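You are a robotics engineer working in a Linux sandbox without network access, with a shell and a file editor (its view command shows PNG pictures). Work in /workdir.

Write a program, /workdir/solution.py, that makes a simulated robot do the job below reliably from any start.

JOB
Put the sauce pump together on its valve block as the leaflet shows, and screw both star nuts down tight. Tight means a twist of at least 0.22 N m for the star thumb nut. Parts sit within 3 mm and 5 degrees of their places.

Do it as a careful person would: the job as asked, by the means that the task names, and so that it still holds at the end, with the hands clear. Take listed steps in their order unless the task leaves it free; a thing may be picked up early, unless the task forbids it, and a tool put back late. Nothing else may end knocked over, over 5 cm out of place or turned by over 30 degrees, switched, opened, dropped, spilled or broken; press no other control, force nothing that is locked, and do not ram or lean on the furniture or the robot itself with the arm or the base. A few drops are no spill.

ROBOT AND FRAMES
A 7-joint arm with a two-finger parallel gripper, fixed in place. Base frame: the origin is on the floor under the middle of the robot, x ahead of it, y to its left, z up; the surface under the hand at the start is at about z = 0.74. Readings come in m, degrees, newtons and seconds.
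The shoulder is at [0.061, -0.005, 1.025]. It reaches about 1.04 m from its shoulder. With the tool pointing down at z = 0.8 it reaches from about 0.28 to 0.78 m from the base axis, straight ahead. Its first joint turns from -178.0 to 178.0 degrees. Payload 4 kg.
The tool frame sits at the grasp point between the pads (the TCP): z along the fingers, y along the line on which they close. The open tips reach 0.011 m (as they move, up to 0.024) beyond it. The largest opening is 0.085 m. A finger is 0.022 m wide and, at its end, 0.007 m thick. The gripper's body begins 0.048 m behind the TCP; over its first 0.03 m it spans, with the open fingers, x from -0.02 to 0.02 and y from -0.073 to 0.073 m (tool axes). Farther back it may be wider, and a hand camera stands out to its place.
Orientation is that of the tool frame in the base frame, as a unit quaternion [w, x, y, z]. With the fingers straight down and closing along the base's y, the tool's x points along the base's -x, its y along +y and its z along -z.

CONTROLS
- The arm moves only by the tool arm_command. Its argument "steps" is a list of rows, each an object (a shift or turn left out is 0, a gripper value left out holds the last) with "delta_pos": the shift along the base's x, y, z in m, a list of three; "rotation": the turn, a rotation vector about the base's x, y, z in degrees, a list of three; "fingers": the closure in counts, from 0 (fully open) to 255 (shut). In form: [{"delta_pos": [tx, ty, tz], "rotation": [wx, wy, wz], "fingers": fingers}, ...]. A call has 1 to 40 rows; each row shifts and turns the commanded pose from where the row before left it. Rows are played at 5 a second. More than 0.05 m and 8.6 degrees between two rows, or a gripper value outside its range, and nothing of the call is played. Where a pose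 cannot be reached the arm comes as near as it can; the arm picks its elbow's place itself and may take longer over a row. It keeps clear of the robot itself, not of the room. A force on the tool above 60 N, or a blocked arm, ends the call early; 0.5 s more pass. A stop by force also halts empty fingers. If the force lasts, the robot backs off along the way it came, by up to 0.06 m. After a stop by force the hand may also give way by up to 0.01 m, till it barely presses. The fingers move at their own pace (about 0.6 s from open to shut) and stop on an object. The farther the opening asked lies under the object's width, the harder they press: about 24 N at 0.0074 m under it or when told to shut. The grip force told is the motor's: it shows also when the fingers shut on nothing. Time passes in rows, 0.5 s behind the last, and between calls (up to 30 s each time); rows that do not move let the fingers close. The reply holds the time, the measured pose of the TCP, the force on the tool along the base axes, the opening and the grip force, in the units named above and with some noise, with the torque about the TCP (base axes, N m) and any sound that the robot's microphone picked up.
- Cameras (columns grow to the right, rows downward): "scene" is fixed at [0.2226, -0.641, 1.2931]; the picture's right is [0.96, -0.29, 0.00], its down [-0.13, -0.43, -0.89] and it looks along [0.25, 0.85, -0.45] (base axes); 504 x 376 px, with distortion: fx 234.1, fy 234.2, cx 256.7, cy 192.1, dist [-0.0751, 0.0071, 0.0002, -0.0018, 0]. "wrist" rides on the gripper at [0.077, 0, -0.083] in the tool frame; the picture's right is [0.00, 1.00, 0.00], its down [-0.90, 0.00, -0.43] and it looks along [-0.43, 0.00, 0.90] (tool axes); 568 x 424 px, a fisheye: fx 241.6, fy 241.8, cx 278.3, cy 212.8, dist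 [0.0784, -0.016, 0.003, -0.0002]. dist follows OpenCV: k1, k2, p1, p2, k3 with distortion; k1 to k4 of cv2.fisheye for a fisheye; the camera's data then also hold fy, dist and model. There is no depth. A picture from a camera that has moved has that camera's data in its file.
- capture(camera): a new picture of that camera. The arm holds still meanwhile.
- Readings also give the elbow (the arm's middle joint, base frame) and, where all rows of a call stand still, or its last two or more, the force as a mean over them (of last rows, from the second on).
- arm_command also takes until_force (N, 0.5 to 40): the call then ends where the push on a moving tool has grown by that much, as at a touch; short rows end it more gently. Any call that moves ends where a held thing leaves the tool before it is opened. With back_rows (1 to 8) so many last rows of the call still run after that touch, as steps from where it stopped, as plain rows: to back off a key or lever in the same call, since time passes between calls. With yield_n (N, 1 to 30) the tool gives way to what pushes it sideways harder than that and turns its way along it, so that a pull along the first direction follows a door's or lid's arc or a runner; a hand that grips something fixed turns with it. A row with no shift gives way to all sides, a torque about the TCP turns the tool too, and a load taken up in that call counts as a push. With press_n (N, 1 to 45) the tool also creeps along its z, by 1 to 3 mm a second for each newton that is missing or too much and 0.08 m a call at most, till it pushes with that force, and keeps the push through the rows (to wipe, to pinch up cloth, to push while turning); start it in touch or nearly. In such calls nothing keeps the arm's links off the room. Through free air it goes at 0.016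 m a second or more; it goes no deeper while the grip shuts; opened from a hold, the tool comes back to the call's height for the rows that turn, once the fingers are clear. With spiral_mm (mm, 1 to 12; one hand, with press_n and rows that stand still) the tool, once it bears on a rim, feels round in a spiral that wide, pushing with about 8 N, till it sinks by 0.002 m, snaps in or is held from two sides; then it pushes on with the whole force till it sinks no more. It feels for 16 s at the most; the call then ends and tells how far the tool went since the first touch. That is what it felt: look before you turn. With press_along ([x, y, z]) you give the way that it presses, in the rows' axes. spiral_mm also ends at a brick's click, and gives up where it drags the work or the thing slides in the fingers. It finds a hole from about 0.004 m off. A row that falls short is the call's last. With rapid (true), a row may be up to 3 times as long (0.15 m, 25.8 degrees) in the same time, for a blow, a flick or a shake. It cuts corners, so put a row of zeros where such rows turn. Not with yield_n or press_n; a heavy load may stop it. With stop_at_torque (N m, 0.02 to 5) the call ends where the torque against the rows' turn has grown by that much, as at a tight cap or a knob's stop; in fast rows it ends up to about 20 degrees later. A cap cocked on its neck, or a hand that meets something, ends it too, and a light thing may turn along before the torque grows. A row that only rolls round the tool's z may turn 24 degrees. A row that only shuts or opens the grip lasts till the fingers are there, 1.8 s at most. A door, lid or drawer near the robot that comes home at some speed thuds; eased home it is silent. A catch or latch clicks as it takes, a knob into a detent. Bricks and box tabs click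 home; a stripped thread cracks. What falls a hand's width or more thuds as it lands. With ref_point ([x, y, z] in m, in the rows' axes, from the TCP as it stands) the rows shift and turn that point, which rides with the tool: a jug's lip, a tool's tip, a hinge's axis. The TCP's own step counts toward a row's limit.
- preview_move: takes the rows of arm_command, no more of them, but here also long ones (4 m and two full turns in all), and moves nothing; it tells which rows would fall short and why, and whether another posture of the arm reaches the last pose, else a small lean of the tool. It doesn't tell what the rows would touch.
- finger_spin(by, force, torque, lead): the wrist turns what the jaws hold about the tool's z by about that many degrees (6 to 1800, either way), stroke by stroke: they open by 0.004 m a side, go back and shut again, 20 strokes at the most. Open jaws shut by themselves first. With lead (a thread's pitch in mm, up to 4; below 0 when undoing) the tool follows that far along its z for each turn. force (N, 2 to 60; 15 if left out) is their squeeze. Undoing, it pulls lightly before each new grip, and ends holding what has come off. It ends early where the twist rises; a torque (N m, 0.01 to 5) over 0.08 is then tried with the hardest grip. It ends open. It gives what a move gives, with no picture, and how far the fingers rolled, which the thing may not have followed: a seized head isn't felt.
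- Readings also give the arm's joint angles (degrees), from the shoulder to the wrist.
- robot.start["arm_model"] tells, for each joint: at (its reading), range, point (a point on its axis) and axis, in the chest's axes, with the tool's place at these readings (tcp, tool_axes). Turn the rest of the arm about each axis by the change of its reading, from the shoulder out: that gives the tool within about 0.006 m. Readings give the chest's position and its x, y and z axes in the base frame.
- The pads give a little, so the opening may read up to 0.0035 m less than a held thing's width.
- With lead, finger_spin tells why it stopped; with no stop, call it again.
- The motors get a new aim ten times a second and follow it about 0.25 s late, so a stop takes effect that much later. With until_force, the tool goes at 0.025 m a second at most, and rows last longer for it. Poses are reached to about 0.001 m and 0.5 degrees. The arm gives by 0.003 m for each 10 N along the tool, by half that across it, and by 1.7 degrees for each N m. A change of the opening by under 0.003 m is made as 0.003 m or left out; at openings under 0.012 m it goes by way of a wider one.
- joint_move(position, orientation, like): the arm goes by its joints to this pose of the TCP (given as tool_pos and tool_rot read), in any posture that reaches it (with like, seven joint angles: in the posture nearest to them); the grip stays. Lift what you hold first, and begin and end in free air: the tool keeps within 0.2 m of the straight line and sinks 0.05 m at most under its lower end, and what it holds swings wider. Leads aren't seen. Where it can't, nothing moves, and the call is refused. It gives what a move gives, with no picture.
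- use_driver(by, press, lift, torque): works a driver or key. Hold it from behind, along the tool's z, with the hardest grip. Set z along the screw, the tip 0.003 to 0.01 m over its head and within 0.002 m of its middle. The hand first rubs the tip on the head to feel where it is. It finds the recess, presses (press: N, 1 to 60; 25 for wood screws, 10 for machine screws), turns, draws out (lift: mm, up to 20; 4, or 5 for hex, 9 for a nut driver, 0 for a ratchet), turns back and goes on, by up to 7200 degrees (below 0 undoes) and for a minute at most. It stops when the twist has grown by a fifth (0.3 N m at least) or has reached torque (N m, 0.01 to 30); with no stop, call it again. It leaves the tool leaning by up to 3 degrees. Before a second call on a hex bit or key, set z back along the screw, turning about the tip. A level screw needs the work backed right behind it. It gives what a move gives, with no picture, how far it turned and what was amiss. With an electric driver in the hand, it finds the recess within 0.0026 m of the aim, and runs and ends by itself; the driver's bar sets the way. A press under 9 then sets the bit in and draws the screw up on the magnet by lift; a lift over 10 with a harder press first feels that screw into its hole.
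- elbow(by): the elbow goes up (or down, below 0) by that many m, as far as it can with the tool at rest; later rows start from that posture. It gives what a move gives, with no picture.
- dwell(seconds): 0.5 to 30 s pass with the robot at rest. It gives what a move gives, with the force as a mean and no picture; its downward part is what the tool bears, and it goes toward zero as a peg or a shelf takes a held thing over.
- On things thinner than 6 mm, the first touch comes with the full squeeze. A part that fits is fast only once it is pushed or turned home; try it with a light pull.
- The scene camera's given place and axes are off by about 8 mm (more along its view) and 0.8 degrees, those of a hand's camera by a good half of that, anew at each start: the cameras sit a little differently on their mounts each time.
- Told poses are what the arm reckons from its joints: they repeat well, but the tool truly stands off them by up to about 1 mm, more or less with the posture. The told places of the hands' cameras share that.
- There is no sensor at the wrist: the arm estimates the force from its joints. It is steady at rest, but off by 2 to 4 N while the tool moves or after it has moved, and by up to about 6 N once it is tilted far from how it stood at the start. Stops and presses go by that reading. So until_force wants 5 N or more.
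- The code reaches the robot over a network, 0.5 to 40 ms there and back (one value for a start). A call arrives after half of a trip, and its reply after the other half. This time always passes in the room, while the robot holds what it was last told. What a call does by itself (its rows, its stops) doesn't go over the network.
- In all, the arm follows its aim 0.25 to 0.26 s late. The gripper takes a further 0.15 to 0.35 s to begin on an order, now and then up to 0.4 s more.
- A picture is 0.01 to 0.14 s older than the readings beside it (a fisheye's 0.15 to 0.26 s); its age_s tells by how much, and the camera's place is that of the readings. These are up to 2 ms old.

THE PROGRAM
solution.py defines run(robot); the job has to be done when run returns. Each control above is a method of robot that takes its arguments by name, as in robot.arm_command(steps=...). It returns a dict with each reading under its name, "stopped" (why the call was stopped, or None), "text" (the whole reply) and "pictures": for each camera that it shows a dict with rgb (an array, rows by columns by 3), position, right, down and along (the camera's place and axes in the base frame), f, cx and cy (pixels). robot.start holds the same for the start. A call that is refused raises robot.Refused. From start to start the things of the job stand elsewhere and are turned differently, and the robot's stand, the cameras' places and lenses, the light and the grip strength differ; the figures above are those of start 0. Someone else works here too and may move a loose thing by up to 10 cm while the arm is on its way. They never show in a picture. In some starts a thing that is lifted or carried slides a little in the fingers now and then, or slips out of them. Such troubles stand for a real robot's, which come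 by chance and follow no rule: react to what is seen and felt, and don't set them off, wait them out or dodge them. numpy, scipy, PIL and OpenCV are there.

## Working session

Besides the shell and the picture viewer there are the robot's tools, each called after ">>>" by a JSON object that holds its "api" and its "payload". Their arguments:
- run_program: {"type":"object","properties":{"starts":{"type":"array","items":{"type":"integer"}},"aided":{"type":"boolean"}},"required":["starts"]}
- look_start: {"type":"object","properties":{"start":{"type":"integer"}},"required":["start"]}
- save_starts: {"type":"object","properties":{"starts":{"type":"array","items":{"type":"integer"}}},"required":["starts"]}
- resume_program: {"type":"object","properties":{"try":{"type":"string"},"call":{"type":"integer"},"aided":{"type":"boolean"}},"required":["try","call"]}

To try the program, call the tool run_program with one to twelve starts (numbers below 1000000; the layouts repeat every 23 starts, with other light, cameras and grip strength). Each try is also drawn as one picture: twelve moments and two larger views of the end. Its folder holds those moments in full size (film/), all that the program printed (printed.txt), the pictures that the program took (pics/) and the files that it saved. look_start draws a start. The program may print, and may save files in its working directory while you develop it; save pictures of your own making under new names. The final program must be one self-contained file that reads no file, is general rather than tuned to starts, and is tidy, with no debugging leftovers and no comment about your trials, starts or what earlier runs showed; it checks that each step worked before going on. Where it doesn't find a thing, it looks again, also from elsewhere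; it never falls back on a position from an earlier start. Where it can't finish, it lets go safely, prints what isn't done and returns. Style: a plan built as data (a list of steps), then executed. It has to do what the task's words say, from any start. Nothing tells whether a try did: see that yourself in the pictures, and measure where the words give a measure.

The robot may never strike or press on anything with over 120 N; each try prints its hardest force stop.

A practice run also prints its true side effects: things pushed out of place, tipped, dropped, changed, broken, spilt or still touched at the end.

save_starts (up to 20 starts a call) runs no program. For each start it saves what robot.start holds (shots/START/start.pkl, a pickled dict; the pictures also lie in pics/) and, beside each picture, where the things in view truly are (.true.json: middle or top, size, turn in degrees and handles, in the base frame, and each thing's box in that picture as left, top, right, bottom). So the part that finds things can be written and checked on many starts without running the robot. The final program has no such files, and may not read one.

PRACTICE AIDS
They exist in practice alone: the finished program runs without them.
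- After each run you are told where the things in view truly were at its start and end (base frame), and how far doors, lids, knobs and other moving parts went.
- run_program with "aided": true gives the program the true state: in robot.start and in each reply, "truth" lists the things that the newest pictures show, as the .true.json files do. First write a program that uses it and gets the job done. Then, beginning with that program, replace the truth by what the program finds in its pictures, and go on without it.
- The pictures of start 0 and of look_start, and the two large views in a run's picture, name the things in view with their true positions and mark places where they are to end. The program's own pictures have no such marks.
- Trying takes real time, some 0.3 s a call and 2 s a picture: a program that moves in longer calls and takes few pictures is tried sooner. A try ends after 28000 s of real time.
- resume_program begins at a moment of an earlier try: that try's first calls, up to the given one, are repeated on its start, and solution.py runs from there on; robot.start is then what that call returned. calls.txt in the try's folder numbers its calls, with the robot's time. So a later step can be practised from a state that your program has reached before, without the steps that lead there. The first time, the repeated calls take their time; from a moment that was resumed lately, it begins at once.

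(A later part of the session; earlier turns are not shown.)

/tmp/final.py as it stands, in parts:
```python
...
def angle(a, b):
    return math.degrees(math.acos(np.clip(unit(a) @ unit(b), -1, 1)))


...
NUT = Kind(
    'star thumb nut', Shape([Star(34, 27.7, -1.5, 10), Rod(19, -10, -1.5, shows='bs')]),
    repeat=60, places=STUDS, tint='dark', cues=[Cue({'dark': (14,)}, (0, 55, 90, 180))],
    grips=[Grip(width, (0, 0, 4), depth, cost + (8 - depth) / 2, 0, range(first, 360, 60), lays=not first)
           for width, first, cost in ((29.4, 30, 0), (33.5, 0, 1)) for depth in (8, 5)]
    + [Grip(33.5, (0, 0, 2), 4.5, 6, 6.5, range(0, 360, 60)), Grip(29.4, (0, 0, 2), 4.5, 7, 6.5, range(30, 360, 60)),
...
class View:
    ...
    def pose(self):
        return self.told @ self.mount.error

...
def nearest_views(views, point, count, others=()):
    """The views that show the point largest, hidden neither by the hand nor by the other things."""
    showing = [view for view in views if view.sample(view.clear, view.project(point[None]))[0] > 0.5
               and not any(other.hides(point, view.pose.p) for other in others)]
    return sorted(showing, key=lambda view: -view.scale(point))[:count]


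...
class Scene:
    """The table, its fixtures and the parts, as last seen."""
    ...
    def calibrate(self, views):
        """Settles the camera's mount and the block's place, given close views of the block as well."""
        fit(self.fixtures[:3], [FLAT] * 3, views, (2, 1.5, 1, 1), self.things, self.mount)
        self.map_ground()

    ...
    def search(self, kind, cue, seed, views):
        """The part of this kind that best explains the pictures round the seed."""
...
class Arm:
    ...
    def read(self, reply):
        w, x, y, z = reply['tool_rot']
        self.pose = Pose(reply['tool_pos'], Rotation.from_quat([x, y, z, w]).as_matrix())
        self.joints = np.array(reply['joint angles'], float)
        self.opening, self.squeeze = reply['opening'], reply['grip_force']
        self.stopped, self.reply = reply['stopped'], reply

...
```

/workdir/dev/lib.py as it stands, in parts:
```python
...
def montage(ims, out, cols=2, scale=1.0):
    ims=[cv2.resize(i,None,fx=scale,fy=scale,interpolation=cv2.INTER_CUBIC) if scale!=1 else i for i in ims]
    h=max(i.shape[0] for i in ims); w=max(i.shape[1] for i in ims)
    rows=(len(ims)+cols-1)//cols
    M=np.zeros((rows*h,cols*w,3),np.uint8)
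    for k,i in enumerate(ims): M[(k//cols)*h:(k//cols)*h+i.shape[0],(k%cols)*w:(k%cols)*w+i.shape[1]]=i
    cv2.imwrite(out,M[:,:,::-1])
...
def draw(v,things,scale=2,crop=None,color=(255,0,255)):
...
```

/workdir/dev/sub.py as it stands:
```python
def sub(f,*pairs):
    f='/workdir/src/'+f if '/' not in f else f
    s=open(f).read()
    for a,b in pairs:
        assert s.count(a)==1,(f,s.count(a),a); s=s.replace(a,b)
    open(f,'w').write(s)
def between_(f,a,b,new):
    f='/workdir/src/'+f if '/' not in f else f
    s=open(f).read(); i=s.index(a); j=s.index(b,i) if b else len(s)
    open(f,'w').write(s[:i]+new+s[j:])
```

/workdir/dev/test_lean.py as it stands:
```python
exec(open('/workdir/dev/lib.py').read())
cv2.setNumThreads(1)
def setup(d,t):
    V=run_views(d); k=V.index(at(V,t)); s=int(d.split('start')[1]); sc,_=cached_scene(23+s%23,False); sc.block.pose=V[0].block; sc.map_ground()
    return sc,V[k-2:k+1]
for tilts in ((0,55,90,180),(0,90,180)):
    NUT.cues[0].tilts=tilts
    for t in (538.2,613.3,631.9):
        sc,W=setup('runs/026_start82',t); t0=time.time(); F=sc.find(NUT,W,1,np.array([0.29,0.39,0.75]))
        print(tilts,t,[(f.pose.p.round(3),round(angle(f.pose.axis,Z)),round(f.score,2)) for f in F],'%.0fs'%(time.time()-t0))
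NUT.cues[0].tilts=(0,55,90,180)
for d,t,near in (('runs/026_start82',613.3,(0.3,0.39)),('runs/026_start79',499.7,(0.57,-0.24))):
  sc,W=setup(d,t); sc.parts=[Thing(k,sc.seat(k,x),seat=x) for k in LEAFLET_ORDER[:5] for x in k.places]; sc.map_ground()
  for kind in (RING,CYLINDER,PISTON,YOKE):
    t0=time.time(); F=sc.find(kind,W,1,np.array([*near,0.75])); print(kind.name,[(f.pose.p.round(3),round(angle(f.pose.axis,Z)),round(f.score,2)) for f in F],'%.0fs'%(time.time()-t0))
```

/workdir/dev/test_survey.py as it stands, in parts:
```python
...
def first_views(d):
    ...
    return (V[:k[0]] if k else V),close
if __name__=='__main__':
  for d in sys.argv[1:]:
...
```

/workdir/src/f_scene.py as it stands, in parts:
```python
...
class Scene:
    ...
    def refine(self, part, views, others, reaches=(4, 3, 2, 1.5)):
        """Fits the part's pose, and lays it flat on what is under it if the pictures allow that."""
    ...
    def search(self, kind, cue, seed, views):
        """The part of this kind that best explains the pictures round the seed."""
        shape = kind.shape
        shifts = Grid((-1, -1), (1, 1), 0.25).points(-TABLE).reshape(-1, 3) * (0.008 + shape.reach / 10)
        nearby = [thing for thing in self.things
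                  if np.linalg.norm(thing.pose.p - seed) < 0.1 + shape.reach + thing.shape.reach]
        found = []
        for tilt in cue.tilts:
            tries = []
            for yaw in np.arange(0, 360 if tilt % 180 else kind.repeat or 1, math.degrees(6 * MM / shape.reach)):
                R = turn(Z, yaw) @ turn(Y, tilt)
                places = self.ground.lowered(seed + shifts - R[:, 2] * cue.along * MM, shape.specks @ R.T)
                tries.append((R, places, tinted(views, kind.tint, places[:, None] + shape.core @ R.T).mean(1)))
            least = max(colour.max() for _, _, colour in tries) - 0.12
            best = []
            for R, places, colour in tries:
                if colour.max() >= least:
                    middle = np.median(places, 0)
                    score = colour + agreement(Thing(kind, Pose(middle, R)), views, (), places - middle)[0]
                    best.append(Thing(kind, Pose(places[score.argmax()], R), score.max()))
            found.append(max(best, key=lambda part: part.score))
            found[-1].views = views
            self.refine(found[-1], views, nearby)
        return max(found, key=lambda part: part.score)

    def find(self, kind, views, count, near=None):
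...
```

```bash
cd /workdir && cat src/i_job.py | sed -n 1,290p
```

```text
# ---------------------------------------------------------------- the work

def note(*words):  # DEV
    if NOW[0]: print('%6.1f' % NOW[0].reply['time_s'], *words)  # DEV
NOW = [None]  # DEV
def mm(v): return (np.asarray(v) * 1000).round(1)  # DEV
def tw(t): return '%.1f %.1f %.1f/%.1f %.1f %.1f |' % (*mm(t[:3]), *np.degrees(t[3:]))  # DEV
def true(kind, pose, R=np.eye(3)):  # DEV
    T = [t for t in getattr(NOW[0], 'truth', None) or [] if t['name'] == kind.name]  # DEV
    if not T: return ''  # DEV
    t = min(T, key=lambda t: np.linalg.norm(t['centre'] - pose.p))  # DEV
    return 'TRUE %.1f %.1f %.1f tilt %s (%.0f)' % (*mm((t['centre'] - pose.p) @ R), t.get('tilt'), angle(pose.axis, Z))  # DEV


class Fitter:
    """Finds, fetches and fits the parts."""

    def __init__(self, robot):
        self.arm = Arm(robot)
        self.scene = self.grasp = None
        self.sweeps, self.failures = 0, []
        NOW[0] = self.arm  # DEV

    def planner(self, part):
        return Planner(self.arm, self.scene, part, self.failures)

    # ---- moving

    def headroom(self):
        """A function that tells how far the tool, with what it holds, could safely sink from a pose on the way."""
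        if not self.scene:
            return lambda pose: pose.p[2] - TABLE - 0.3
        points = np.vstack(hand_points(round(self.arm.opening, 3)))[::2]
        if self.grasp:
            points = np.vstack([points, self.grasp.held.out(self.grasp.kind.shape.specks)])
        relief = self.scene.relief()

        def room(pose):
            placed = pose.out(points)
            return min(relief.gap(placed, 0.025).min() - 0.02, placed[:, 2].min() - TABLE - 0.105)
        return room

    def move(self, poses, opening=None, **options):
        """Runs through the poses and makes sure that a held part is still there; False if stopped early."""
        arrived = self.arm.play(poses, opening, **options)
        if not arrived: note('   stop', 'lag %.1f' % (self.arm.lag() * 1000), (self.arm.stopped or '')[:200], self.arm.reply['ft_force'])  # DEV
        if self.grasp and (self.arm.opening < self.grasp.width - 7 * MM or 'left the tool' in (self.arm.stopped or '')):
            self.lose_part()
        return arrived

    def lose_part(self):
        part, self.grasp = self.grasp.part, None
        self.scene.forget(part)
        raise Trouble(f'the {part.kind.name} left the fingers')

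    def travel(self, goal, opening=None):
        """Goes over everything to the goal and comes to rest there."""
        arm, headroom = self.arm, self.headroom()
        if self.move(arm.route(goal, headroom) + [goal] * 2, opening):
            return
        if arm.stopped and 'force' in arm.stopped:
            raise Trouble('the hand met something on its way')
        start, end = (arm.chain.within_reach(Pose([*pose.p[:2], TABLE + 0.37], pose.R)) for pose in (arm.pose, goal))
        note('   repose', arm.joints, arm.chain.inverse([goal])[0][0].round())  # DEV
        self.move(between(arm.aim, start))
        arm.repose(end)
        if not self.move(arm.route(goal, headroom) + [goal] * 2):
            self.failures.append(goal)
            raise Trouble('the arm did not reach its goal')

    def lower(self, goal, past=0.0):
        """Goes slowly to the goal and so far past it, or to a touch; tells how far above the goal the tool is."""
        arm = self.arm
        target = goal.nudged(arm.trim()).shifted(-past * Z)
        for _ in range(5):
            before = arm.pose.p[2]
            arrived = self.move(between(arm.aim, target, 4 * MM), until_force=6)
            if arrived or min(arm.pose.p[2] - goal.p[2], before - arm.pose.p[2]) < 1.5 * MM:
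                break
        return arm.pose.p[2] - goal.p[2]

    def let_go(self, opening):
        """Opens the fingers and lifts them over the part's top."""
        grasp, self.grasp = self.grasp, None
        grasp.part.in_hand = False
        self.scene.map_ground()
        self.arm.grip(opening)
        self.rise((self.arm.pose @ grasp.held).out(grasp.kind.shape.specks)[:, 2].max() + 0.02)

    def rise(self, height):
        """Lifts the hand straight up until the fingertips are at that height."""
        lowest = self.arm.aim.out(hand_points(round(self.arm.opening, 3))[0])[:, 2].min()
        goal = self.arm.aim.shifted(max(height - lowest, 0) * Z)
        poses = [self.arm.chain.within_reach(pose) for pose in between(self.arm.aim, goal, 0.02)]
        self.move(poses + poses[-1:] * 2)

    # ---- looking

    def look(self, pose, opening=None):
        self.travel(pose, opening)
        return self.arm.picture()

    def vantage(self, pose):
        """The pose, raised and tilted as needed for a look from there."""
        return self.arm.chain.within_reach(pose.shifted(max(-self.headroom()(pose), 0) * Z))

    def look_down(self, place, side):
        """A picture from above the place, with the camera so many degrees round from the far side."""
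        chain = self.arm.chain
        out = chain.outward(place)
        over = chain.shoulder + out * np.clip((place - chain.shoulder) @ out, 0.27, 0.85)
        return self.look(self.vantage(Pose([*over[:2], TABLE], pointing_down(heading(out) + side))), Arm.WIDEST)

    def sweep(self):
        """Pictures of the whole table from two arcs round the shoulder, each time from other places."""
        chain, stations, shift = self.arm.chain, [], (0, 1, -1)[self.sweeps % 3]
        self.sweeps += 1
        for arc, (radius, side, lean, pitch) in enumerate([(0.68, 90, 15, 20), (0.38, -90, 0, 30)]):
            for bearing in np.arange(-120, 121, pitch) + shift * pitch / 3:
                out = turn(Z, bearing) @ X
                R = turn(np.cross(out, Z), lean) @ pointing_down(bearing + side + 35 * shift)
                stations.append((arc, bearing, Pose([*(chain.shoulder + radius * out)[:2], TABLE + 0.3], R)))
        views, last = [self.arm.picture()], (0, -180)
        table = np.float32(self.scene.outline if self.scene else [self.arm.pose.p[:2]])
        while True:
            green = cv2.erode(np.uint8(views[-1].tints['green'] > 0.5), np.ones((5, 5)))
            seen = views[-1].onto(np.argwhere(green[::4, ::4])[:, ::-1] * 4, TABLE)[:, :2]
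            table = cv2.convexHull(np.float32(np.vstack([table, seen[np.linalg.norm(seen, axis=1) < 1.1]])))[:, 0]
            due = [station for station in stations
                   if cv2.pointPolygonTest(table, station[2].p[:2].tolist(), True) > -0.06]
            if not due:
                return views
            last = min(due, key=lambda station: (station[0] != last[0], abs(station[1] - last[1])))
            stations.remove(last)
            views.append(self.look(last[2], Arm.WIDEST))

    def survey(self):
        """Finds everything on the table afresh, and takes a closer look at what is doubtful."""
        views = self.sweep()
        if self.scene:
            self.scene.parts = self.scene.built
            self.scene.find_fixtures(views)
        else:
            self.scene = Scene(views, self.arm.mount)
            block = self.scene.block.pose
            out = heading(self.arm.chain.outward(block.p))
            close = [self.look(Pose(block.out(np.array([x, 0, 0.19])), pointing_down(out + side)))
                     for x, side in ((-0.03, -120), (0.03, -40), (-0.03, 40), (0.03, 120))]
            note('before', tw(self.arm.mount.error.twist_from(Pose())), mm(block.p), heading(block.R[:, 0]))  # DEV
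            self.scene.calibrate(views + close)
            views += close
            note('after ', tw(self.arm.mount.error.twist_from(Pose())), mm(self.scene.block.pose.p), heading(self.scene.block.pose.R[:, 0]))  # DEV
        self.scene.complete(views)
        if self.scene.lacking():
            self.scene.complete(self.sweep())
        note('survey', ' '.join('%s %.2f' % (p.kind.name.split()[-1], p.score) for p in self.scene.loose()))  # DEV
        for part in self.scene.loose():
            if part.score < 0.5 and part in self.scene.parts:
                self.look_round(part.pose.p)

    def look_round(self, place):
        """Looks at a place from three sides and brings the list of the parts there up to date."""
        scene, first = self.scene, math.copysign(100, -self.arm.joints[6])
        views = [self.look_down(place, side) for side in (first, 0, -first)]
        for part in scene.loose(near=place):
            found = scene.shows(part, views)
            if found and found.score < 0.45:
                scene.forget(part)
            elif found and found.score > part.score:
                part.pose, part.score, part.views = found.pose, found.score, found.views
        scene.complete(views, place)
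        note('round', mm(place), ' '.join('%s %.2f tilt %.0f' % (p.kind.name.split()[-1], p.score, angle(p.pose.axis, Z)) for p in scene.loose(near=place)), 'lacking', scene.lacking())  # DEV

    def watch(self, part, view):
        """Updates the part from a new view; Trouble if it or a neighbour is no longer where it was."""
        for other in self.scene.loose(near=part.pose.p, within=0.15):
            found = self.scene.shows(other, [view], 0.6)
            if found and (other is part or found.score < 0.4): note('   watch', other.kind.name, other is part, '%.2f (%.2f)' % (found.score, other.score), tw(found.pose.twist_from(other.pose)), true(other.kind, found.pose))  # DEV
            if found and found.score < (0.5 if other is part else 0.25) * other.score:
                self.scene.forget(other)
                raise Trouble(f'the {other.kind.name} is no longer where it was', other.pose.p)
            if found and other is part:
                part.pose, part.views = found.pose, found.views

    # ---- fetching

    def choose(self, kind, seat):
        """The best grasp of any loose part of the kind; failing that, of a part that is in the way of one."""
        parts, grasps = sorted(self.scene.loose([kind]), key=lambda part: not part.standing), []
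        for part in parts:
            if part.standing or not grasps:
                grasps += filter(None, [self.planner(part).grasp(seat)])
        for part in parts if not grasps else ():
            neighbours = [other for other in self.scene.loose(near=part.pose.p, within=0.07) if other is not part]
            for other in sorted(neighbours, key=lambda other: np.linalg.norm(other.skin - part.pose.p, axis=1).min()):
                grasps = grasps or list(filter(None, [self.planner(other).grasp(None)]))
        if not grasps:
            stuck = next((part for part in parts if self.shove(part)), parts[0] if parts else None)
            for part in parts:
                self.scene.forget(part)
            raise Trouble(f'no {kind.name} lay so that the hand could take it', stuck and stuck.pose.p)
        return min(grasps, key=lambda grasp: grasp.cost)

    def shove(self, part):
        """Pushes a part out of a tight place with the shut fingers; tells whether it found a way to."""
        arm, path = self.arm, self.planner(part).shove()
        if path:
            start, end = path
            note('shove', part.kind.name, mm(start.p), mm(end.p - start.p), 'slant %.0f' % angle(start.axis, -Z))  # DEV
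            self.failures.append(start)
            self.watch(part, self.look(start.shifted((part.skin[:, 2].max() + 0.06 - start.p[2]) * Z), 0))
            if self.lower(start) < 3 * MM:
                self.move(between(arm.aim, end, 4 * MM), until_force=9)
                part.pose = part.pose.shifted(arm.aim.p - start.p)
                self.move([arm.aim.shifted(-5 * MM * unit(end.p - start.p))])
            self.rise(TABLE + 0.11)
        return bool(path)

    def close_in(self, grasp, seat):
        """Brings the hand just above the part while watching it; gives the grasp as planned from there."""
        arm, part = self.arm, grasp.part
        stand = self.vantage(grasp.tool.shifted(-0.1 * grasp.tool.axis))
        for _ in range(5):
            note('grasp', part.kind.name, mm(part.pose.p), 'tilt %.0f cost %.1f slant %.0f grip %d open %.0f' % (angle(part.pose.axis, Z), grasp.cost, angle(grasp.tool.axis, -Z), part.kind.grips.index(grasp.grip), grasp.opening * 1000))  # DEV
            self.watch(part, self.look(stand, grasp.opening))
            grasp = self.planner(part).grasp(seat)
            if not grasp:
                raise Trouble(f'there is no room to take the {part.kind.name}', part.pose.p)
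            lowest = grasp.tool.out(hand_points(round(grasp.opening, 3))[0])[:, 2].min()
            stand = grasp.tool.shifted(max(part.skin[:, 2].max() + 0.012 - lowest, 0.03) * Z)
            if np.linalg.norm(stand.p - arm.aim.p) < 8 * MM and np.linalg.norm(stand.twist_from(arm.aim)[3:]) < 0.3:
                self.move(between(arm.aim, stand), grasp.opening)
                return grasp
        raise Trouble(f'the {part.kind.name} did not stay in place', part.pose.p)

    def take(self, grasp):
        """Comes down round the part, closes on it, sees how it sits between the pads and lifts it."""
        arm, kind, part = self.arm, grasp.kind, grasp.part
        self.failures.append(grasp.tool)
        if self.lower(grasp.tool, grasp.grip.sink * MM) > 2.8 * MM:
            raise Trouble(f'the fingers met something on the way to the {kind.name}', part.pose.p)
        arm.grip(grasp.width - kind.squeeze * MM)
        note('   closed %.1f' % (arm.opening * 1000), arm.squeeze, 'off', tw(arm.pose.twist_from(grasp.tool)))  # DEV
        if not -7 * MM < arm.opening - grasp.width < 5.5 * MM:
            self.scene.forget(part)
            raise Trouble(f'the fingers did not close on the {kind.name}', part.pose.p)
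        view = arm.picture()
        seen = grasp.at(view.tool @ grasp.held.shifted(view.tool.into(grasp.tool.p) * [1, 0, 1]))
        prior = latitude((1, 0.5, 0.25), (kind.roll, 0.5, 5 if kind is NUT else 0.5), view.tool.R)
        fit([seen], [prior], [view], (2, 1.5, 1, 1), [self.scene.block])
        note('   taken %.2f' % agreement(seen, [view])[0][0], tw((view.tool.inverse() @ seen.pose).twist_from(grasp.held)), true(kind, seen.pose, view.tool.R))  # DEV
        grasp.held, part.in_hand, self.grasp = view.tool.inverse() @ seen.pose, True, grasp
        lifted = arm.aim.shifted(0.03 * Z)
        self.move(between(arm.aim, lifted, 0.01) + [lifted] * 2)
        self.check_hold(arm.picture())
        self.failures.pop()

    def check_hold(self, view):
        """Follows the part if it has slid or turned between the pads; tells whether it has by much."""
        grasp, tool, others = self.grasp, view.tool, [self.scene.block] + self.scene.built
        start, down = tool @ grasp.held, unit(tool.R[2] * [-1, 0, -1])
        falling = tool.R @ np.stack([np.cross(Y, down), Y, down], 1)
        found = []
        for tilts, sideways, leeway in (((0,), (0,), 0.3), (range(-48, 49, 4), range(-12, 13, 2), 3)):
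            steps = np.array([(x, 0, z) for x in sideways for z in range(-8, 21)]) * MM
            tries = []
            for tilt in (0,) if grasp.kind is BALL else tilts:
                pose = tool @ Pose(0.015 * Z, turn(Y, tilt)) @ Pose(-0.015 * Z) @ grasp.held
                odds = abs(tilt) / 160 + np.abs(steps) @ [10, 0, 8]
                scores = agreement(grasp.at(pose), [view], others, steps @ falling.T)[0] - odds
                tries.append((scores.max(), odds[scores.argmax()], pose.shifted(falling @ steps[scores.argmax()])))
            _, odds, pose = max(tries, key=lambda entry: entry[0])
            seen, prior = grasp.at(pose), latitude((leeway / 3, 0.1, 1), (grasp.kind.roll, leeway, 0.3), falling)
            fit([seen], [prior], [view], (2, 1.5, 1, 1), others)
            self.scene.judge(seen, [view], others)
            found.append((seen.score - min(odds, 0.1) - 0.04 * leeway, seen))
        note('   hold', *['%.2f %s' % (t.score, tw((tool.inverse() @ t.pose).twist_from(grasp.held))) for _, t in found], 'AB'[int(found[1][0] > found[0][0])], true(grasp.kind, start, tool.R))  # DEV
        seen = max(found, key=lambda entry: entry[0])[1]
        held = tool.inverse() @ seen.pose
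        in_view = agreement(grasp.at(start), [view], others)[1] > 150
        if not grasp.kind.squeeze and in_view and (seen.score < 0.3 or held.p[2] > tip_depth(grasp.width) + 2 * MM):
            self.lose_part()
        if seen.score < 0.3:
            return False
        grasp.held = Pose(held.p, FLIP) if grasp.kind is BALL else held
        return np.abs(seen.pose.out(grasp.kind.shape.specks) - start.out(grasp.kind.shape.specks)).max() > 3 * MM

    # ---- putting down and putting in

    def set_aside(self):
```

```bash
cd /workdir && cat src/i_job.py | sed -n 290,544p
```

```text
    def set_aside(self):
        """Sets the held part down on a bare place, upright if the hand can."""
        grasp, part = self.grasp, self.grasp.part
        for _ in range(3):
            placing = self.planner(part).riddance(grasp)
            if not placing.goal:
                raise Trouble(f'there is no place to set the {part.kind.name} down')
            note('aside', part.kind.name, mm(placing.goal.p), 'tilt %.0f drop %.1f' % (angle(placing.goal.axis, Z), placing.drop * 1000))  # DEV
            if not self.check_hold(self.look(placing.goal.shifted((0.035 + placing.drop) * Z) @ grasp.held.inverse())):
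                break
        tool = placing.goal @ grasp.held.inverse()
        self.move(between(self.arm.aim, tool.shifted((0.015 + placing.drop) * Z)))
        left = self.lower(tool, 3 * MM)
        note('   down', tw(self.arm.pose.twist_from(tool)))  # DEV
        part.pose, part.views = placing.goal, ()
        self.let_go(grasp.opening)
        if abs(placing.goal.axis[2]) < 0.99 or left > 4 * MM:
            self.scene.forget(part)
            self.look_round(part.pose.p)

    def locate_seat(self, x, goal, view):
        """The goal, corrected by where this view shows the block or the cylinder that a piston goes into."""
        scene, held = self.scene, self.grasp.at(view.tool @ self.grasp.held)
        block, others = Thing(BLOCK, scene.block.pose), [held] + scene.things[1:]
        fit([block], [latitude((0.5, 0.5, 0.5), (0.1, 0.1, 0.1))], [view], (1.5, 1, 1), others)
        note('   block', tw(block.pose.twist_from(scene.block.pose)), '%.2f %.0f' % (agreement(block, [view], others)[0][0], agreement(block, [view], others)[1]))  # DEV
        seen = block.pose @ scene.block.pose.inverse() @ goal
        if held.kind is PISTON:
            cylinder = Thing(CYLINDER, scene.seated(CYLINDER, x).pose)
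            fit([cylinder], [latitude((0.4, 0.4, 0.2), (0.1, 0.1, 0.1))], [view], (1.5, 1, 1), [held, block])
            note('   mate', mm(cylinder.pose.p - goal.p))  # DEV
            seen.p[:2] = cylinder.pose.out(0.035 * Z)[:2]
        return Pose(seen.p, turn(Z, math.degrees(seen.twist_from(goal)[5])) @ goal.R)

    def push_home(self, tool):
        """Lowers the held part till the tool is at that pose, feeling round if it catches; False if it stays high."""
        arm, kind = self.arm, self.grasp.kind
        self.move(between(arm.aim, tool.shifted((kind.lead_in + 15) * MM * Z)))
        for height in (9, 3) if kind.lead_in else ():
            self.move(between(arm.aim, tool.nudged(arm.trim()).shifted((kind.lead_in + height) * MM * Z), 3 * MM))
        left = self.lower(tool, kind.press * MM)
        note('   left', tw(arm.pose.twist_from(tool)), arm.reply['ft_force'], arm.reply['wrist_torque'])  # DEV
        for _ in range(2):
            if left > 2.5 * MM and kind.lead_in and kind is not NUT:
                self.move([arm.aim] * 2, press_n=8, press_along=[0, 0, -1], spiral_mm=3)
                note('   spiral', tw(arm.pose.twist_from(tool)), arm.stopped)  # DEV
                arm.aim = arm.pose
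                left = self.lower(Pose([*arm.aim.p[:2], tool.p[2]], arm.aim.R), kind.press * MM)
                note('   left %.1f' % (left * 1000))  # DEV
        return left < (2.5 if kind.lead_in else 5) * MM

    def put_in(self, x):
        """Takes the held part to its seat; False if it is held too badly for that or won't go in."""
        grasp, kind, part = self.grasp, self.grasp.kind, self.grasp.part
        seat = self.scene.seat(kind, x)
        for _ in range(4):
            placing = self.planner(part).seating(grasp, seat)
            if not placing.goal:
                return False
            over = (placing.drop + (kind.lead_in + 15) * MM) * Z
            aside = -0.08 * self.arm.chain.outward(seat.p) if kind is YOKE else 0
            note('seat', kind.name, 'cost %.1f drop %.1f' % (placing.cost, placing.drop * 1000))  # DEV
            view = self.look(placing.goal.shifted(over + aside) @ grasp.held.inverse())
            if self.check_hold(view):
                continue
            tool = self.locate_seat(x, placing.goal, view).shifted(placing.drop * Z) @ grasp.held.inverse()
            if self.push_home(tool):
                part.pose, part.views, part.seat = placing.goal, (), x
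                return True
            self.failures.append(tool)
            self.move(between(self.arm.aim, self.arm.aim.shifted(0.012 * Z)))
        return False

    def tamp(self, ring, opening):
        """Tips a ring that lies askew into its bore, by bringing the fingertips down to the block's top."""
        tool = Pose([*ring.pose.p[:2], TABLE + BLOCK_TOP * MM + tip_depth(opening)],
                    pointing_down(heading(self.arm.aim.R[:, 0])))
        self.move(between(self.arm.aim, tool.shifted(0.02 * Z), 0.02), opening)
        self.lower(tool)
        note('   tamped', mm(self.arm.pose.p - tool.p))  # DEV
        self.rise(ring.pose.p[2] + 0.03)
        self.arm.grip(0.05)

    def confirm(self, part):
        """Checks by a picture, if need be from other sides too, that the part sits in its place; gives it as seen."""
        seen = self.scene.sighting(part, [self.arm.picture()])
        for opening in (32 * MM, 26 * MM, 35 * MM) if part.kind is RING else ():
            if 0.15 < seen.score < RING_FLAT:
                self.tamp(part, opening)
                seen = self.scene.sighting(part, [self.arm.picture()])
        for side in (-80, 80):
            if seen.score < part.kind.sure:
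                seen = self.scene.sighting(part, [self.look_down(part.pose.p, side)])
        if seen.score < part.kind.sure:
            self.scene.forget(part)
            raise Trouble(f'the {part.kind.name} is not in its place', part.pose.p)
        return seen

    def fit_part(self, kind, x):
        """Brings one part of the kind to its seat, x mm along the block."""
        scene = self.scene
        for _ in range(7):
            if scene.seated(kind, x):
                return
            if not self.grasp:
                grasp = self.choose(kind, scene.seat(kind, x))
                self.take(self.close_in(grasp, scene.seat(kind, x) if grasp.kind is kind else None))
            part = self.grasp.part
            if part.kind is not kind or not self.put_in(x):
                self.set_aside()
            elif kind is NUT:
                self.spin(part, 720)
            else:
                self.let_go(self.grasp.release)
                seen = self.confirm(part)
                if kind is CYLINDER:
                    part.pose = Pose([*seen.pose.out(0.035 * Z)[:2], part.pose.p[2]], part.pose.R)
        raise Trouble(f'the {kind.name} would not go into its place')

    # ---- screwing

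    def straddle(self, nut):
        """Brings the open fingers round a nut on its stud."""
        arm, grip = self.arm, NUT.grips[0]
        if np.linalg.norm((arm.aim.p - nut.pose.p)[:2]) > 4 * MM or not 0.04 < arm.opening < 0.06:
            self.rise(nut.pose.p[2] + 0.025)
            side = heading(arm.chain.outward(nut.pose.p)) - 60
            self.travel(Pose(nut.pose.p + 0.055 * Z, pointing_down(side)), 0.048)
        reach = tip_depth(grip.width * MM) + (grip.point[2] - grip.depth) * MM
        if self.lower(Pose(nut.pose.p + reach * Z, pointing_down(heading(arm.aim.R[:, 0])))) > 4 * MM:
            raise Trouble('the fingers did not get round the nut')

    def pull(self, nut):
        """Pulls lightly on a nut that turns idly: it then takes the thread, or comes off to be put on again."""
        arm, grip = self.arm, NUT.grips[0]
        self.straddle(nut)
        arm.grip((grip.width - NUT.squeeze) * MM)
        held = Pose(arm.pose.into(nut.pose.p), FLIP @ turn(Z, 30 if arm.opening < 0.031 else 0))
        if self.move(between(arm.aim, arm.aim.shifted(0.03 * Z), 3 * MM), until_force=9):
            self.grasp, nut.seat, nut.in_hand = Grasp(nut, grip, arm.pose, held, 0, 0.048), None, True
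            self.scene.map_ground()
        else:
            arm.grip(0.048)
            self.leave(nut)

    def leave(self, nut):
        """Lifts the open fingers off the nut, and sees that it is on its stud and how high."""
        self.rise(nut.pose.p[2] + 0.03)
        height = self.confirm(nut).pose.p[2]
        if height > nut.pose.p[2] + 3 * MM:
            nut.pose.p[2] = height
        self.scene.map_ground()

    def spin(self, nut, degrees, force=15):
        """Turns the nut on by that much or till it is tight, then sees that it is there; tells whether it is tight."""
        arm, tight = self.arm, False
        while degrees > 10 and not tight:
            if not self.grasp:
                self.straddle(nut)
            self.grasp, nut.in_hand = None, False
            arm.call('finger_spin', by=min(degrees, 1800), force=force, torque=TIGHT, lead=PITCH)
            arm.aim, rolled, tight = arm.pose, arm.reply['fingers rolled'], 'torque asked' in (arm.stopped or '')
            degrees -= max(rolled, 100)
            nut.pose.p[2] = max(nut.pose.p[2] - rolled / 360 * PITCH * MM, TABLE + NUT_DOWN * MM)
            note('   spin', rolled, arm.stopped, mm(arm.pose.p - nut.pose.p - 0.0198 * Z), arm.joints[6], 'open %.0f' % (arm.opening * 1000))  # DEV
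        self.leave(nut)
        return tight

    def gap_under(self, x):
        """How many mm the nut on that stud still is above the yoke; it is put on first if it is not there."""
        self.fit_part(NUT, x)
        return (self.scene.seated(NUT, x).pose.p[2] - TABLE) / MM - NUT_DOWN

    def run_down(self, x):
        """Screws the nut on till it almost bears: tightened alone, it would tip the yoke."""
        for _ in range(3):
            gap = self.gap_under(x)
            if gap < 1.4 or self.spin(self.scene.seated(NUT, x), 360 * (gap - 0.7) / PITCH):
                return
        raise Trouble('the nut did not go down its stud')

    def tighten(self, x):
        """Twists the nut on that stud tight."""
        self.run_down(x)
        if not self.spin(self.scene.seated(NUT, x), 1500, 40):
            self.pull(self.scene.seated(NUT, x))
            raise Trouble('the nut did not get tight')
        if self.gap_under(x) > 3:
            raise Trouble('the nut is tight, but not down on the yoke')

    # ---- after a trouble, and at the end

    def recover(self, place):
        """Lifts an empty hand clear, and finds again what has gone from its place."""
        arm, scene = self.arm, self.scene
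        if self.grasp or not scene:
            return
        place = arm.pose.p if place is None else place
        arm.grip(min(arm.opening + 0.012, Arm.WIDEST))
        self.rise(TABLE + 0.11)
        self.look_round(place)
        if scene.lacking() and 0.03 < np.linalg.norm((place - scene.block.pose.p)[:2]) < 0.3:
            self.look_round(scene.block.pose.p)
        if scene.lacking():
            self.survey()

    def stand_clear(self):
        """Sets down whatever is held, and lifts the hand clear of everything."""
        if self.grasp:
            self.set_aside()
        self.rise(TABLE + 0.25)


@dataclass
class Step:
    what: str
    action: callable
    arguments: tuple = ()


SURVEY = Step('find the block and the parts', Fitter.survey)
STAND_CLEAR = Step('take the hand clear', Fitter.stand_clear)
PLAN = [
    SURVEY,
    *(Step(f'fit the {kind.name} at {x} mm along the block', Fitter.fit_part, (kind, x))
      for kind in LEAFLET_ORDER for x in kind.places),
    *(Step(f'screw down the nut at {x} mm', Fitter.run_down, (x,)) for x in STUDS[::-1]),
    *(Step(f'tighten the nut at {x} mm', Fitter.tighten, (x,)) for x in STUDS * 2),
    STAND_CLEAR,
]


def carry_out(fitter, step, attempts=8):
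    """Does the step, trying again after troubles; tells whether it is done."""
    place = None
    for attempt in range(attempts):
        try:
            if attempt:
                fitter.recover(place)
            step.action(fitter, *step.arguments)
            return True
        except Trouble as trouble:
            print(f'{step.what}: {trouble}')
            place = trouble.place
    return False


def run(robot):
    fitter = Fitter(robot)
    for number, step in enumerate(PLAN):
        if not carry_out(fitter, step):
            print('Not done:', '; '.join(left.what for left in PLAN[number:] if left is not STAND_CLEAR))
            carry_out(fitter, STAND_CLEAR, 2)
            return
    print('The pump is put together and both nuts are tight.')
```

```bash
cd /workdir && grep -n -i "nut" runs/030_start90/log.txt | head -40; time python3 dev/test_survey.py runs/030_start90
```

```text
3:  50.6 survey bar 0.88 ball 0.88 ball 0.85 ball 0.83 ring 0.84 ring 0.84 ring 0.82 cylinder 0.72 cylinder 0.70 cylinder 0.68 nut 0.73 nut 0.63 piston 0.80 piston 0.80 piston 0.47
159: 380.0    watch star thumb nut False 0.36 (0.63) -1.1 -1.0 -0.4/-3.4 0.6 -0.6 | TRUE -0.8 2.6 -0.1 tilt 0 (55)
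168: 399.2 grasp star thumb nut [485.7 -42.  750. ] tilt 0 cost 0.6 slant 0 grip 0 open 47
169: 401.6    watch star thumb nut True 0.76 (0.73) 0.1 0.1 0.0/0.0 0.0 0.1 | TRUE 0.2 -0.1 -0.0 tilt 0 (0)
170: 401.6 grasp star thumb nut [485.8 -41.9 750. ] tilt 0 cost 0.4 slant 0 grip 0 open 47
171: 403.3    watch star thumb nut True 0.75 (0.73) 0.0 0.2 0.0/0.0 -0.0 0.3 | TRUE 0.1 -0.3 -0.0 tilt 0 (0)
175: 409.3 seat star thumb nut cost 0.0 drop 0.0
182: 477.9 grasp star thumb nut [ 736.9 -497.6  758.5] tilt 53 cost 18.2 slant 24 grip 3 open 52
183: 481.6    watch star thumb nut True 0.56 (0.63) -0.3 0.2 -0.5/6.2 3.6 -0.0 | TRUE -1.7 1.5 0.0 tilt 0 (46)
184: 481.6 grasp star thumb nut [ 736.7 -497.5  758. ] tilt 46 cost 17.6 slant 24 grip 3 open 52
185: 483.7    watch star thumb nut True 0.51 (0.63) -0.7 0.9 1.5/5.4 2.7 -0.0 | TRUE -1.0 0.6 -1.5 tilt 0 (40)
189: 490.7 seat star thumb nut cost 0.0 drop 0.0
191: 495.9 aside star thumb nut [ 432. -506.  750.] tilt 0 drop 3.2
197: 523.7 round [ 432. -506.  750.] nut 0.77 tilt 0 lacking 0
198: 523.7 grasp star thumb nut [ 431.8 -505.5  750. ] tilt 0 cost 0.1 slant 0 grip 0 open 47
199: 525.7    watch star thumb nut True 0.77 (0.77) 0.1 0.1 0.0/0.0 -0.0 0.1 | TRUE 0.1 -0.6 -0.1 tilt 0 (0)
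200: 525.7 grasp star thumb nut [ 431.9 -505.4  750.1] tilt 0 cost 0.0 slant 0 grip 0 open 47
201: 527.4    watch star thumb nut True 0.71 (0.77) 0.1 -0.1 0.0/-0.0 -0.0 -0.1 | TRUE -0.1 -0.5 -0.1 tilt 0 (0)
205: 533.5 seat star thumb nut cost 0.0 drop 0.0
227:The pump is put together and both nuts are tight.
030_start90 0.76 0.74 0.75 0.97 bar 0.88 bal 0.83 rin 0.82 cyl 0.68 nut 0.63 pis 0.47 23s 
     star thumb nut at [ 0.737 -0.498  0.758] err [ 1.9 -1.6  0.5] tilt 53 vs 0 score 0.63
real	0m23.697s
user	0m23.725s
sys	0m0.108s
```

```bash
cd /workdir && time python3 dev/test_lean.py
```

```text
(0, 55, 90, 180) 538.2 [(array([0.303, 0.394, 0.754]), 55, np.float64(0.62))] 1s
(0, 55, 90, 180) 613.3 [(array([0.303, 0.394, 0.754]), 55, np.float64(0.59))] 4s
(0, 55, 90, 180) 631.9 [(array([0.303, 0.394, 0.754]), 55, np.float64(0.6))] 1s
(0, 90, 180) 538.2 [(array([0.303, 0.394, 0.754]), 55, np.float64(0.62))] 1s
(0, 90, 180) 613.3 [] 3s
(0, 90, 180) 631.9 [(array([0.303, 0.394, 0.754]), 55, np.float64(0.6))] 1s
seal ring [] 0s
pump cylinder [] 0s
piston [] 1s
yoke bar [] 0s
seal ring [] 0s
pump cylinder [] 0s
piston [] 1s
yoke bar [] 0s
real	0m32.263s
user	0m31.863s
sys	0m0.552s
```

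```bash
cd /workdir && cat > dev/t_nut90.py <<'EOF'
import sys
sys.argv=sys.argv[:1]
exec(open('/workdir/dev/test_survey.py').read().split("if __name__")[0])
V,C=first_views('runs/030_start90'); m=V[0].mount
sc=Scene(V,m); V=V+C; sc.calibrate(V)
seed=np.array([0.737,-0.498,0.74])
showing=nearest_views(V,seed+0.025*Z,5,sc.fixtures)
ims=[]
for t in (0,55,90,180):
    p=sc.search(NUT,replace(NUT.cues[0],tilts=(t,)),seed,showing)
    print(t,p.pose.p,angle(p.pose.axis,Z),p.score)
    for v in showing[:4]: ims.append(draw(v,[p],6,(seed+0.02*Z,(24,24))))
montage(ims,'/workdir/view/n90.png',4)
EOF
python3 dev/t_nut90.py
```

```text
0 [ 0.7349 -0.4951  0.7579] 9.977103998379136e-05 0.5918221625890342
55 [ 0.7368 -0.4975  0.7586] 49.64853822150394 0.6517567926514461
90 [ 0.7369 -0.4978  0.7601] 78.76064740923285 0.5130792885792343
180 [ 0.737  -0.4983  0.7579] 179.99984973098736 0.4242217145403788
```

View /workdir/view/n90.png

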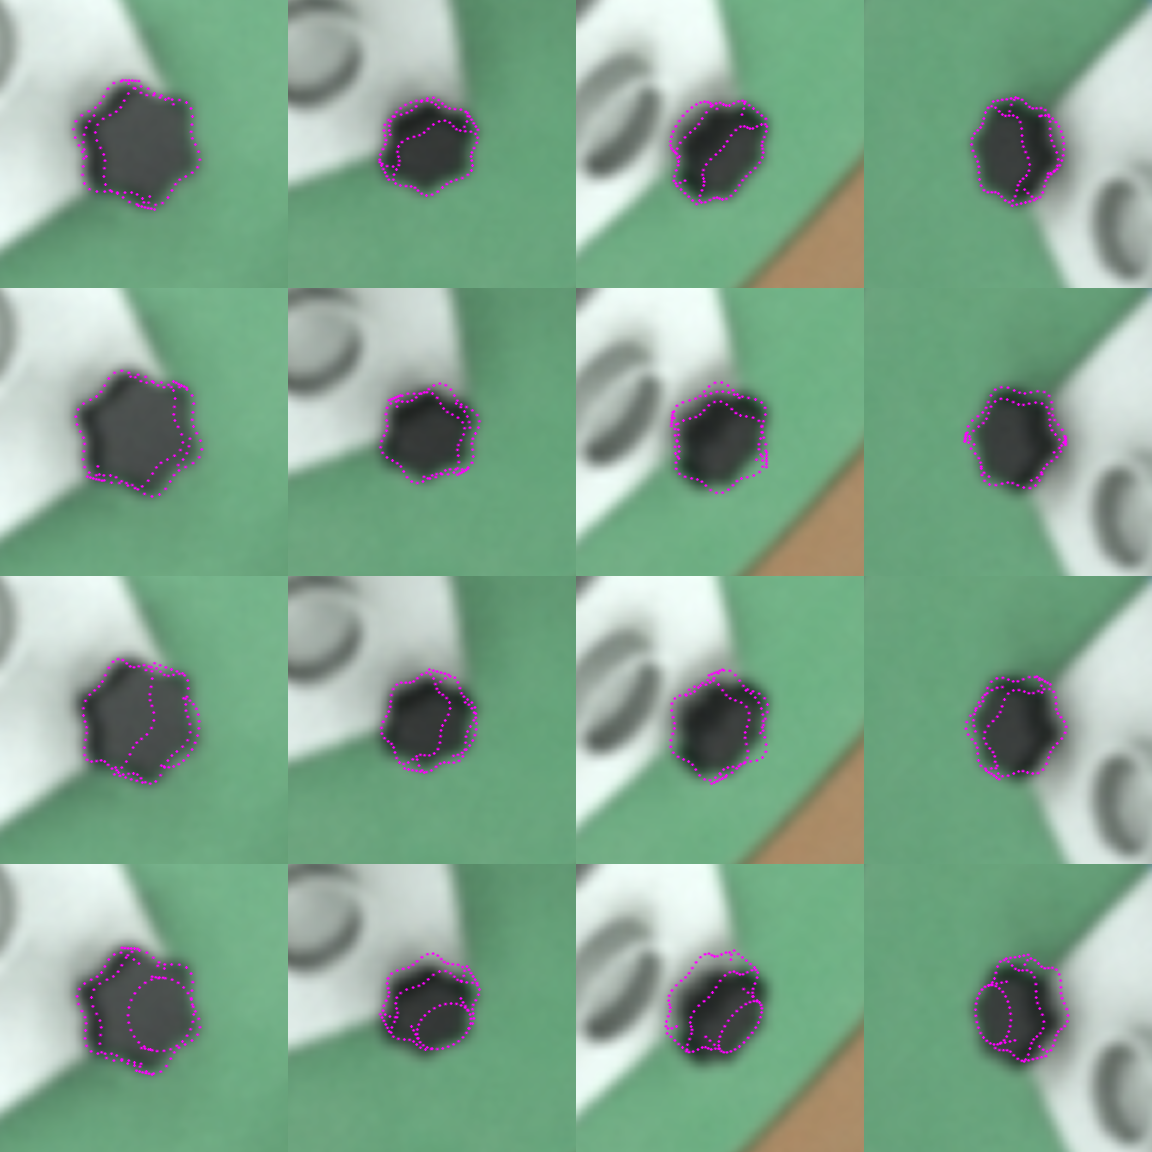

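```bash
cd /workdir && grep -n "def standing" -A4 src/*.py; python3 - <<'EOF'
exec(open('/workdir/dev/sub.py').read())
sub('/workdir/src/f_scene.py',
("""            self.refine(found[-1], views, nearby)
        return max(found, key=lambda part: part.score)
""","""            self.refine(found[-1], views, nearby)
        return max(found, key=lambda part: part.score + (0.1 if kind is NUT and part.standing else 0))
"""))
EOF
ls -d runs/0[123]*_start* | awk -F'start' '{ if ($2%23==12 || $2%23==22 || $2%23==21) print $0}'
```

```text
src/e_fit.py:22:    def standing(self):
src/e_fit.py-23-        return self.kind is BALL or abs(self.pose.axis[2]) > 0.9
src/e_fit.py-24-
src/e_fit.py-25-    def hides(self, point, eye):
src/e_fit.py-26-        return self.shape.hides(self.pose.into(point[None]), self.pose.into(eye))[0]
runs/014_start35
runs/014_start45
runs/017_start35
runs/019_start35
runs/021_start67
runs/021_start68
runs/025_start81
runs/030_start90
runs/030_start91
```

```bash
cd /workdir && (python3 dev/test_survey.py runs/030_start90 runs/019_start35 runs/021_start67 runs/021_start68 > /tmp/a.txt 2>&1 &  python3 dev/test_survey.py runs/025_start81 runs/030_start91 runs/014_start45 > /tmp/b.txt 2>&1; python3 dev/test_lean.py | head -3; wait; cat /tmp/a.txt /tmp/b.txt)
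```

```text
(0, 55, 90, 180) 538.2 [(array([0.303, 0.394, 0.754]), 55, np.float64(0.62))] 1s
(0, 55, 90, 180) 613.3 [(array([0.303, 0.394, 0.754]), 55, np.float64(0.59))] 4s
(0, 55, 90, 180) 631.9 [(array([0.303, 0.394, 0.754]), 55, np.float64(0.6))] 1s
030_start90 0.76 0.74 0.75 0.97 bar 0.88 bal 0.83 rin 0.82 cyl 0.68 nut 0.59 pis 0.47 24s 
019_start35 0.78 0.73 0.85 0.97 bar 0.90 bal 0.91 rin 0.83 cyl 0.75 nut 0.44 pis 0.54 26s 
021_start67 0.79 0.72 0.74 0.93 bar 0.87 bal 0.87 rin 0.82 cyl 0.74 nut 0.65 pis 0.55 20s 
021_start68 0.75 0.67 0.81 0.97 bar 0.90 bal 0.85 rin 0.83 cyl 0.65 nut 0.52 pis 0.54 21s 
025_start81 0.79 0.73 0.85 0.94 bar 0.90 bal 0.91 rin 0.81 cyl 0.77 nut 0.46 pis 0.54 22s 
     piston at [ 0.497 -0.036  0.754] err [-0.5 -0.1 -3.8] tilt 92 vs 86 score 0.70
030_start91 0.76 0.68 0.81 0.97 bar 0.90 bal 0.84 rin 0.81 cyl 0.63 nut 0.53 pis 0.52 23s 
014_start45 0.76 0.67 0.81 0.97 bar 0.90 bal 0.84 rin 0.81 cyl 0.66 nut 0.49 pis 0.56 22s 
```

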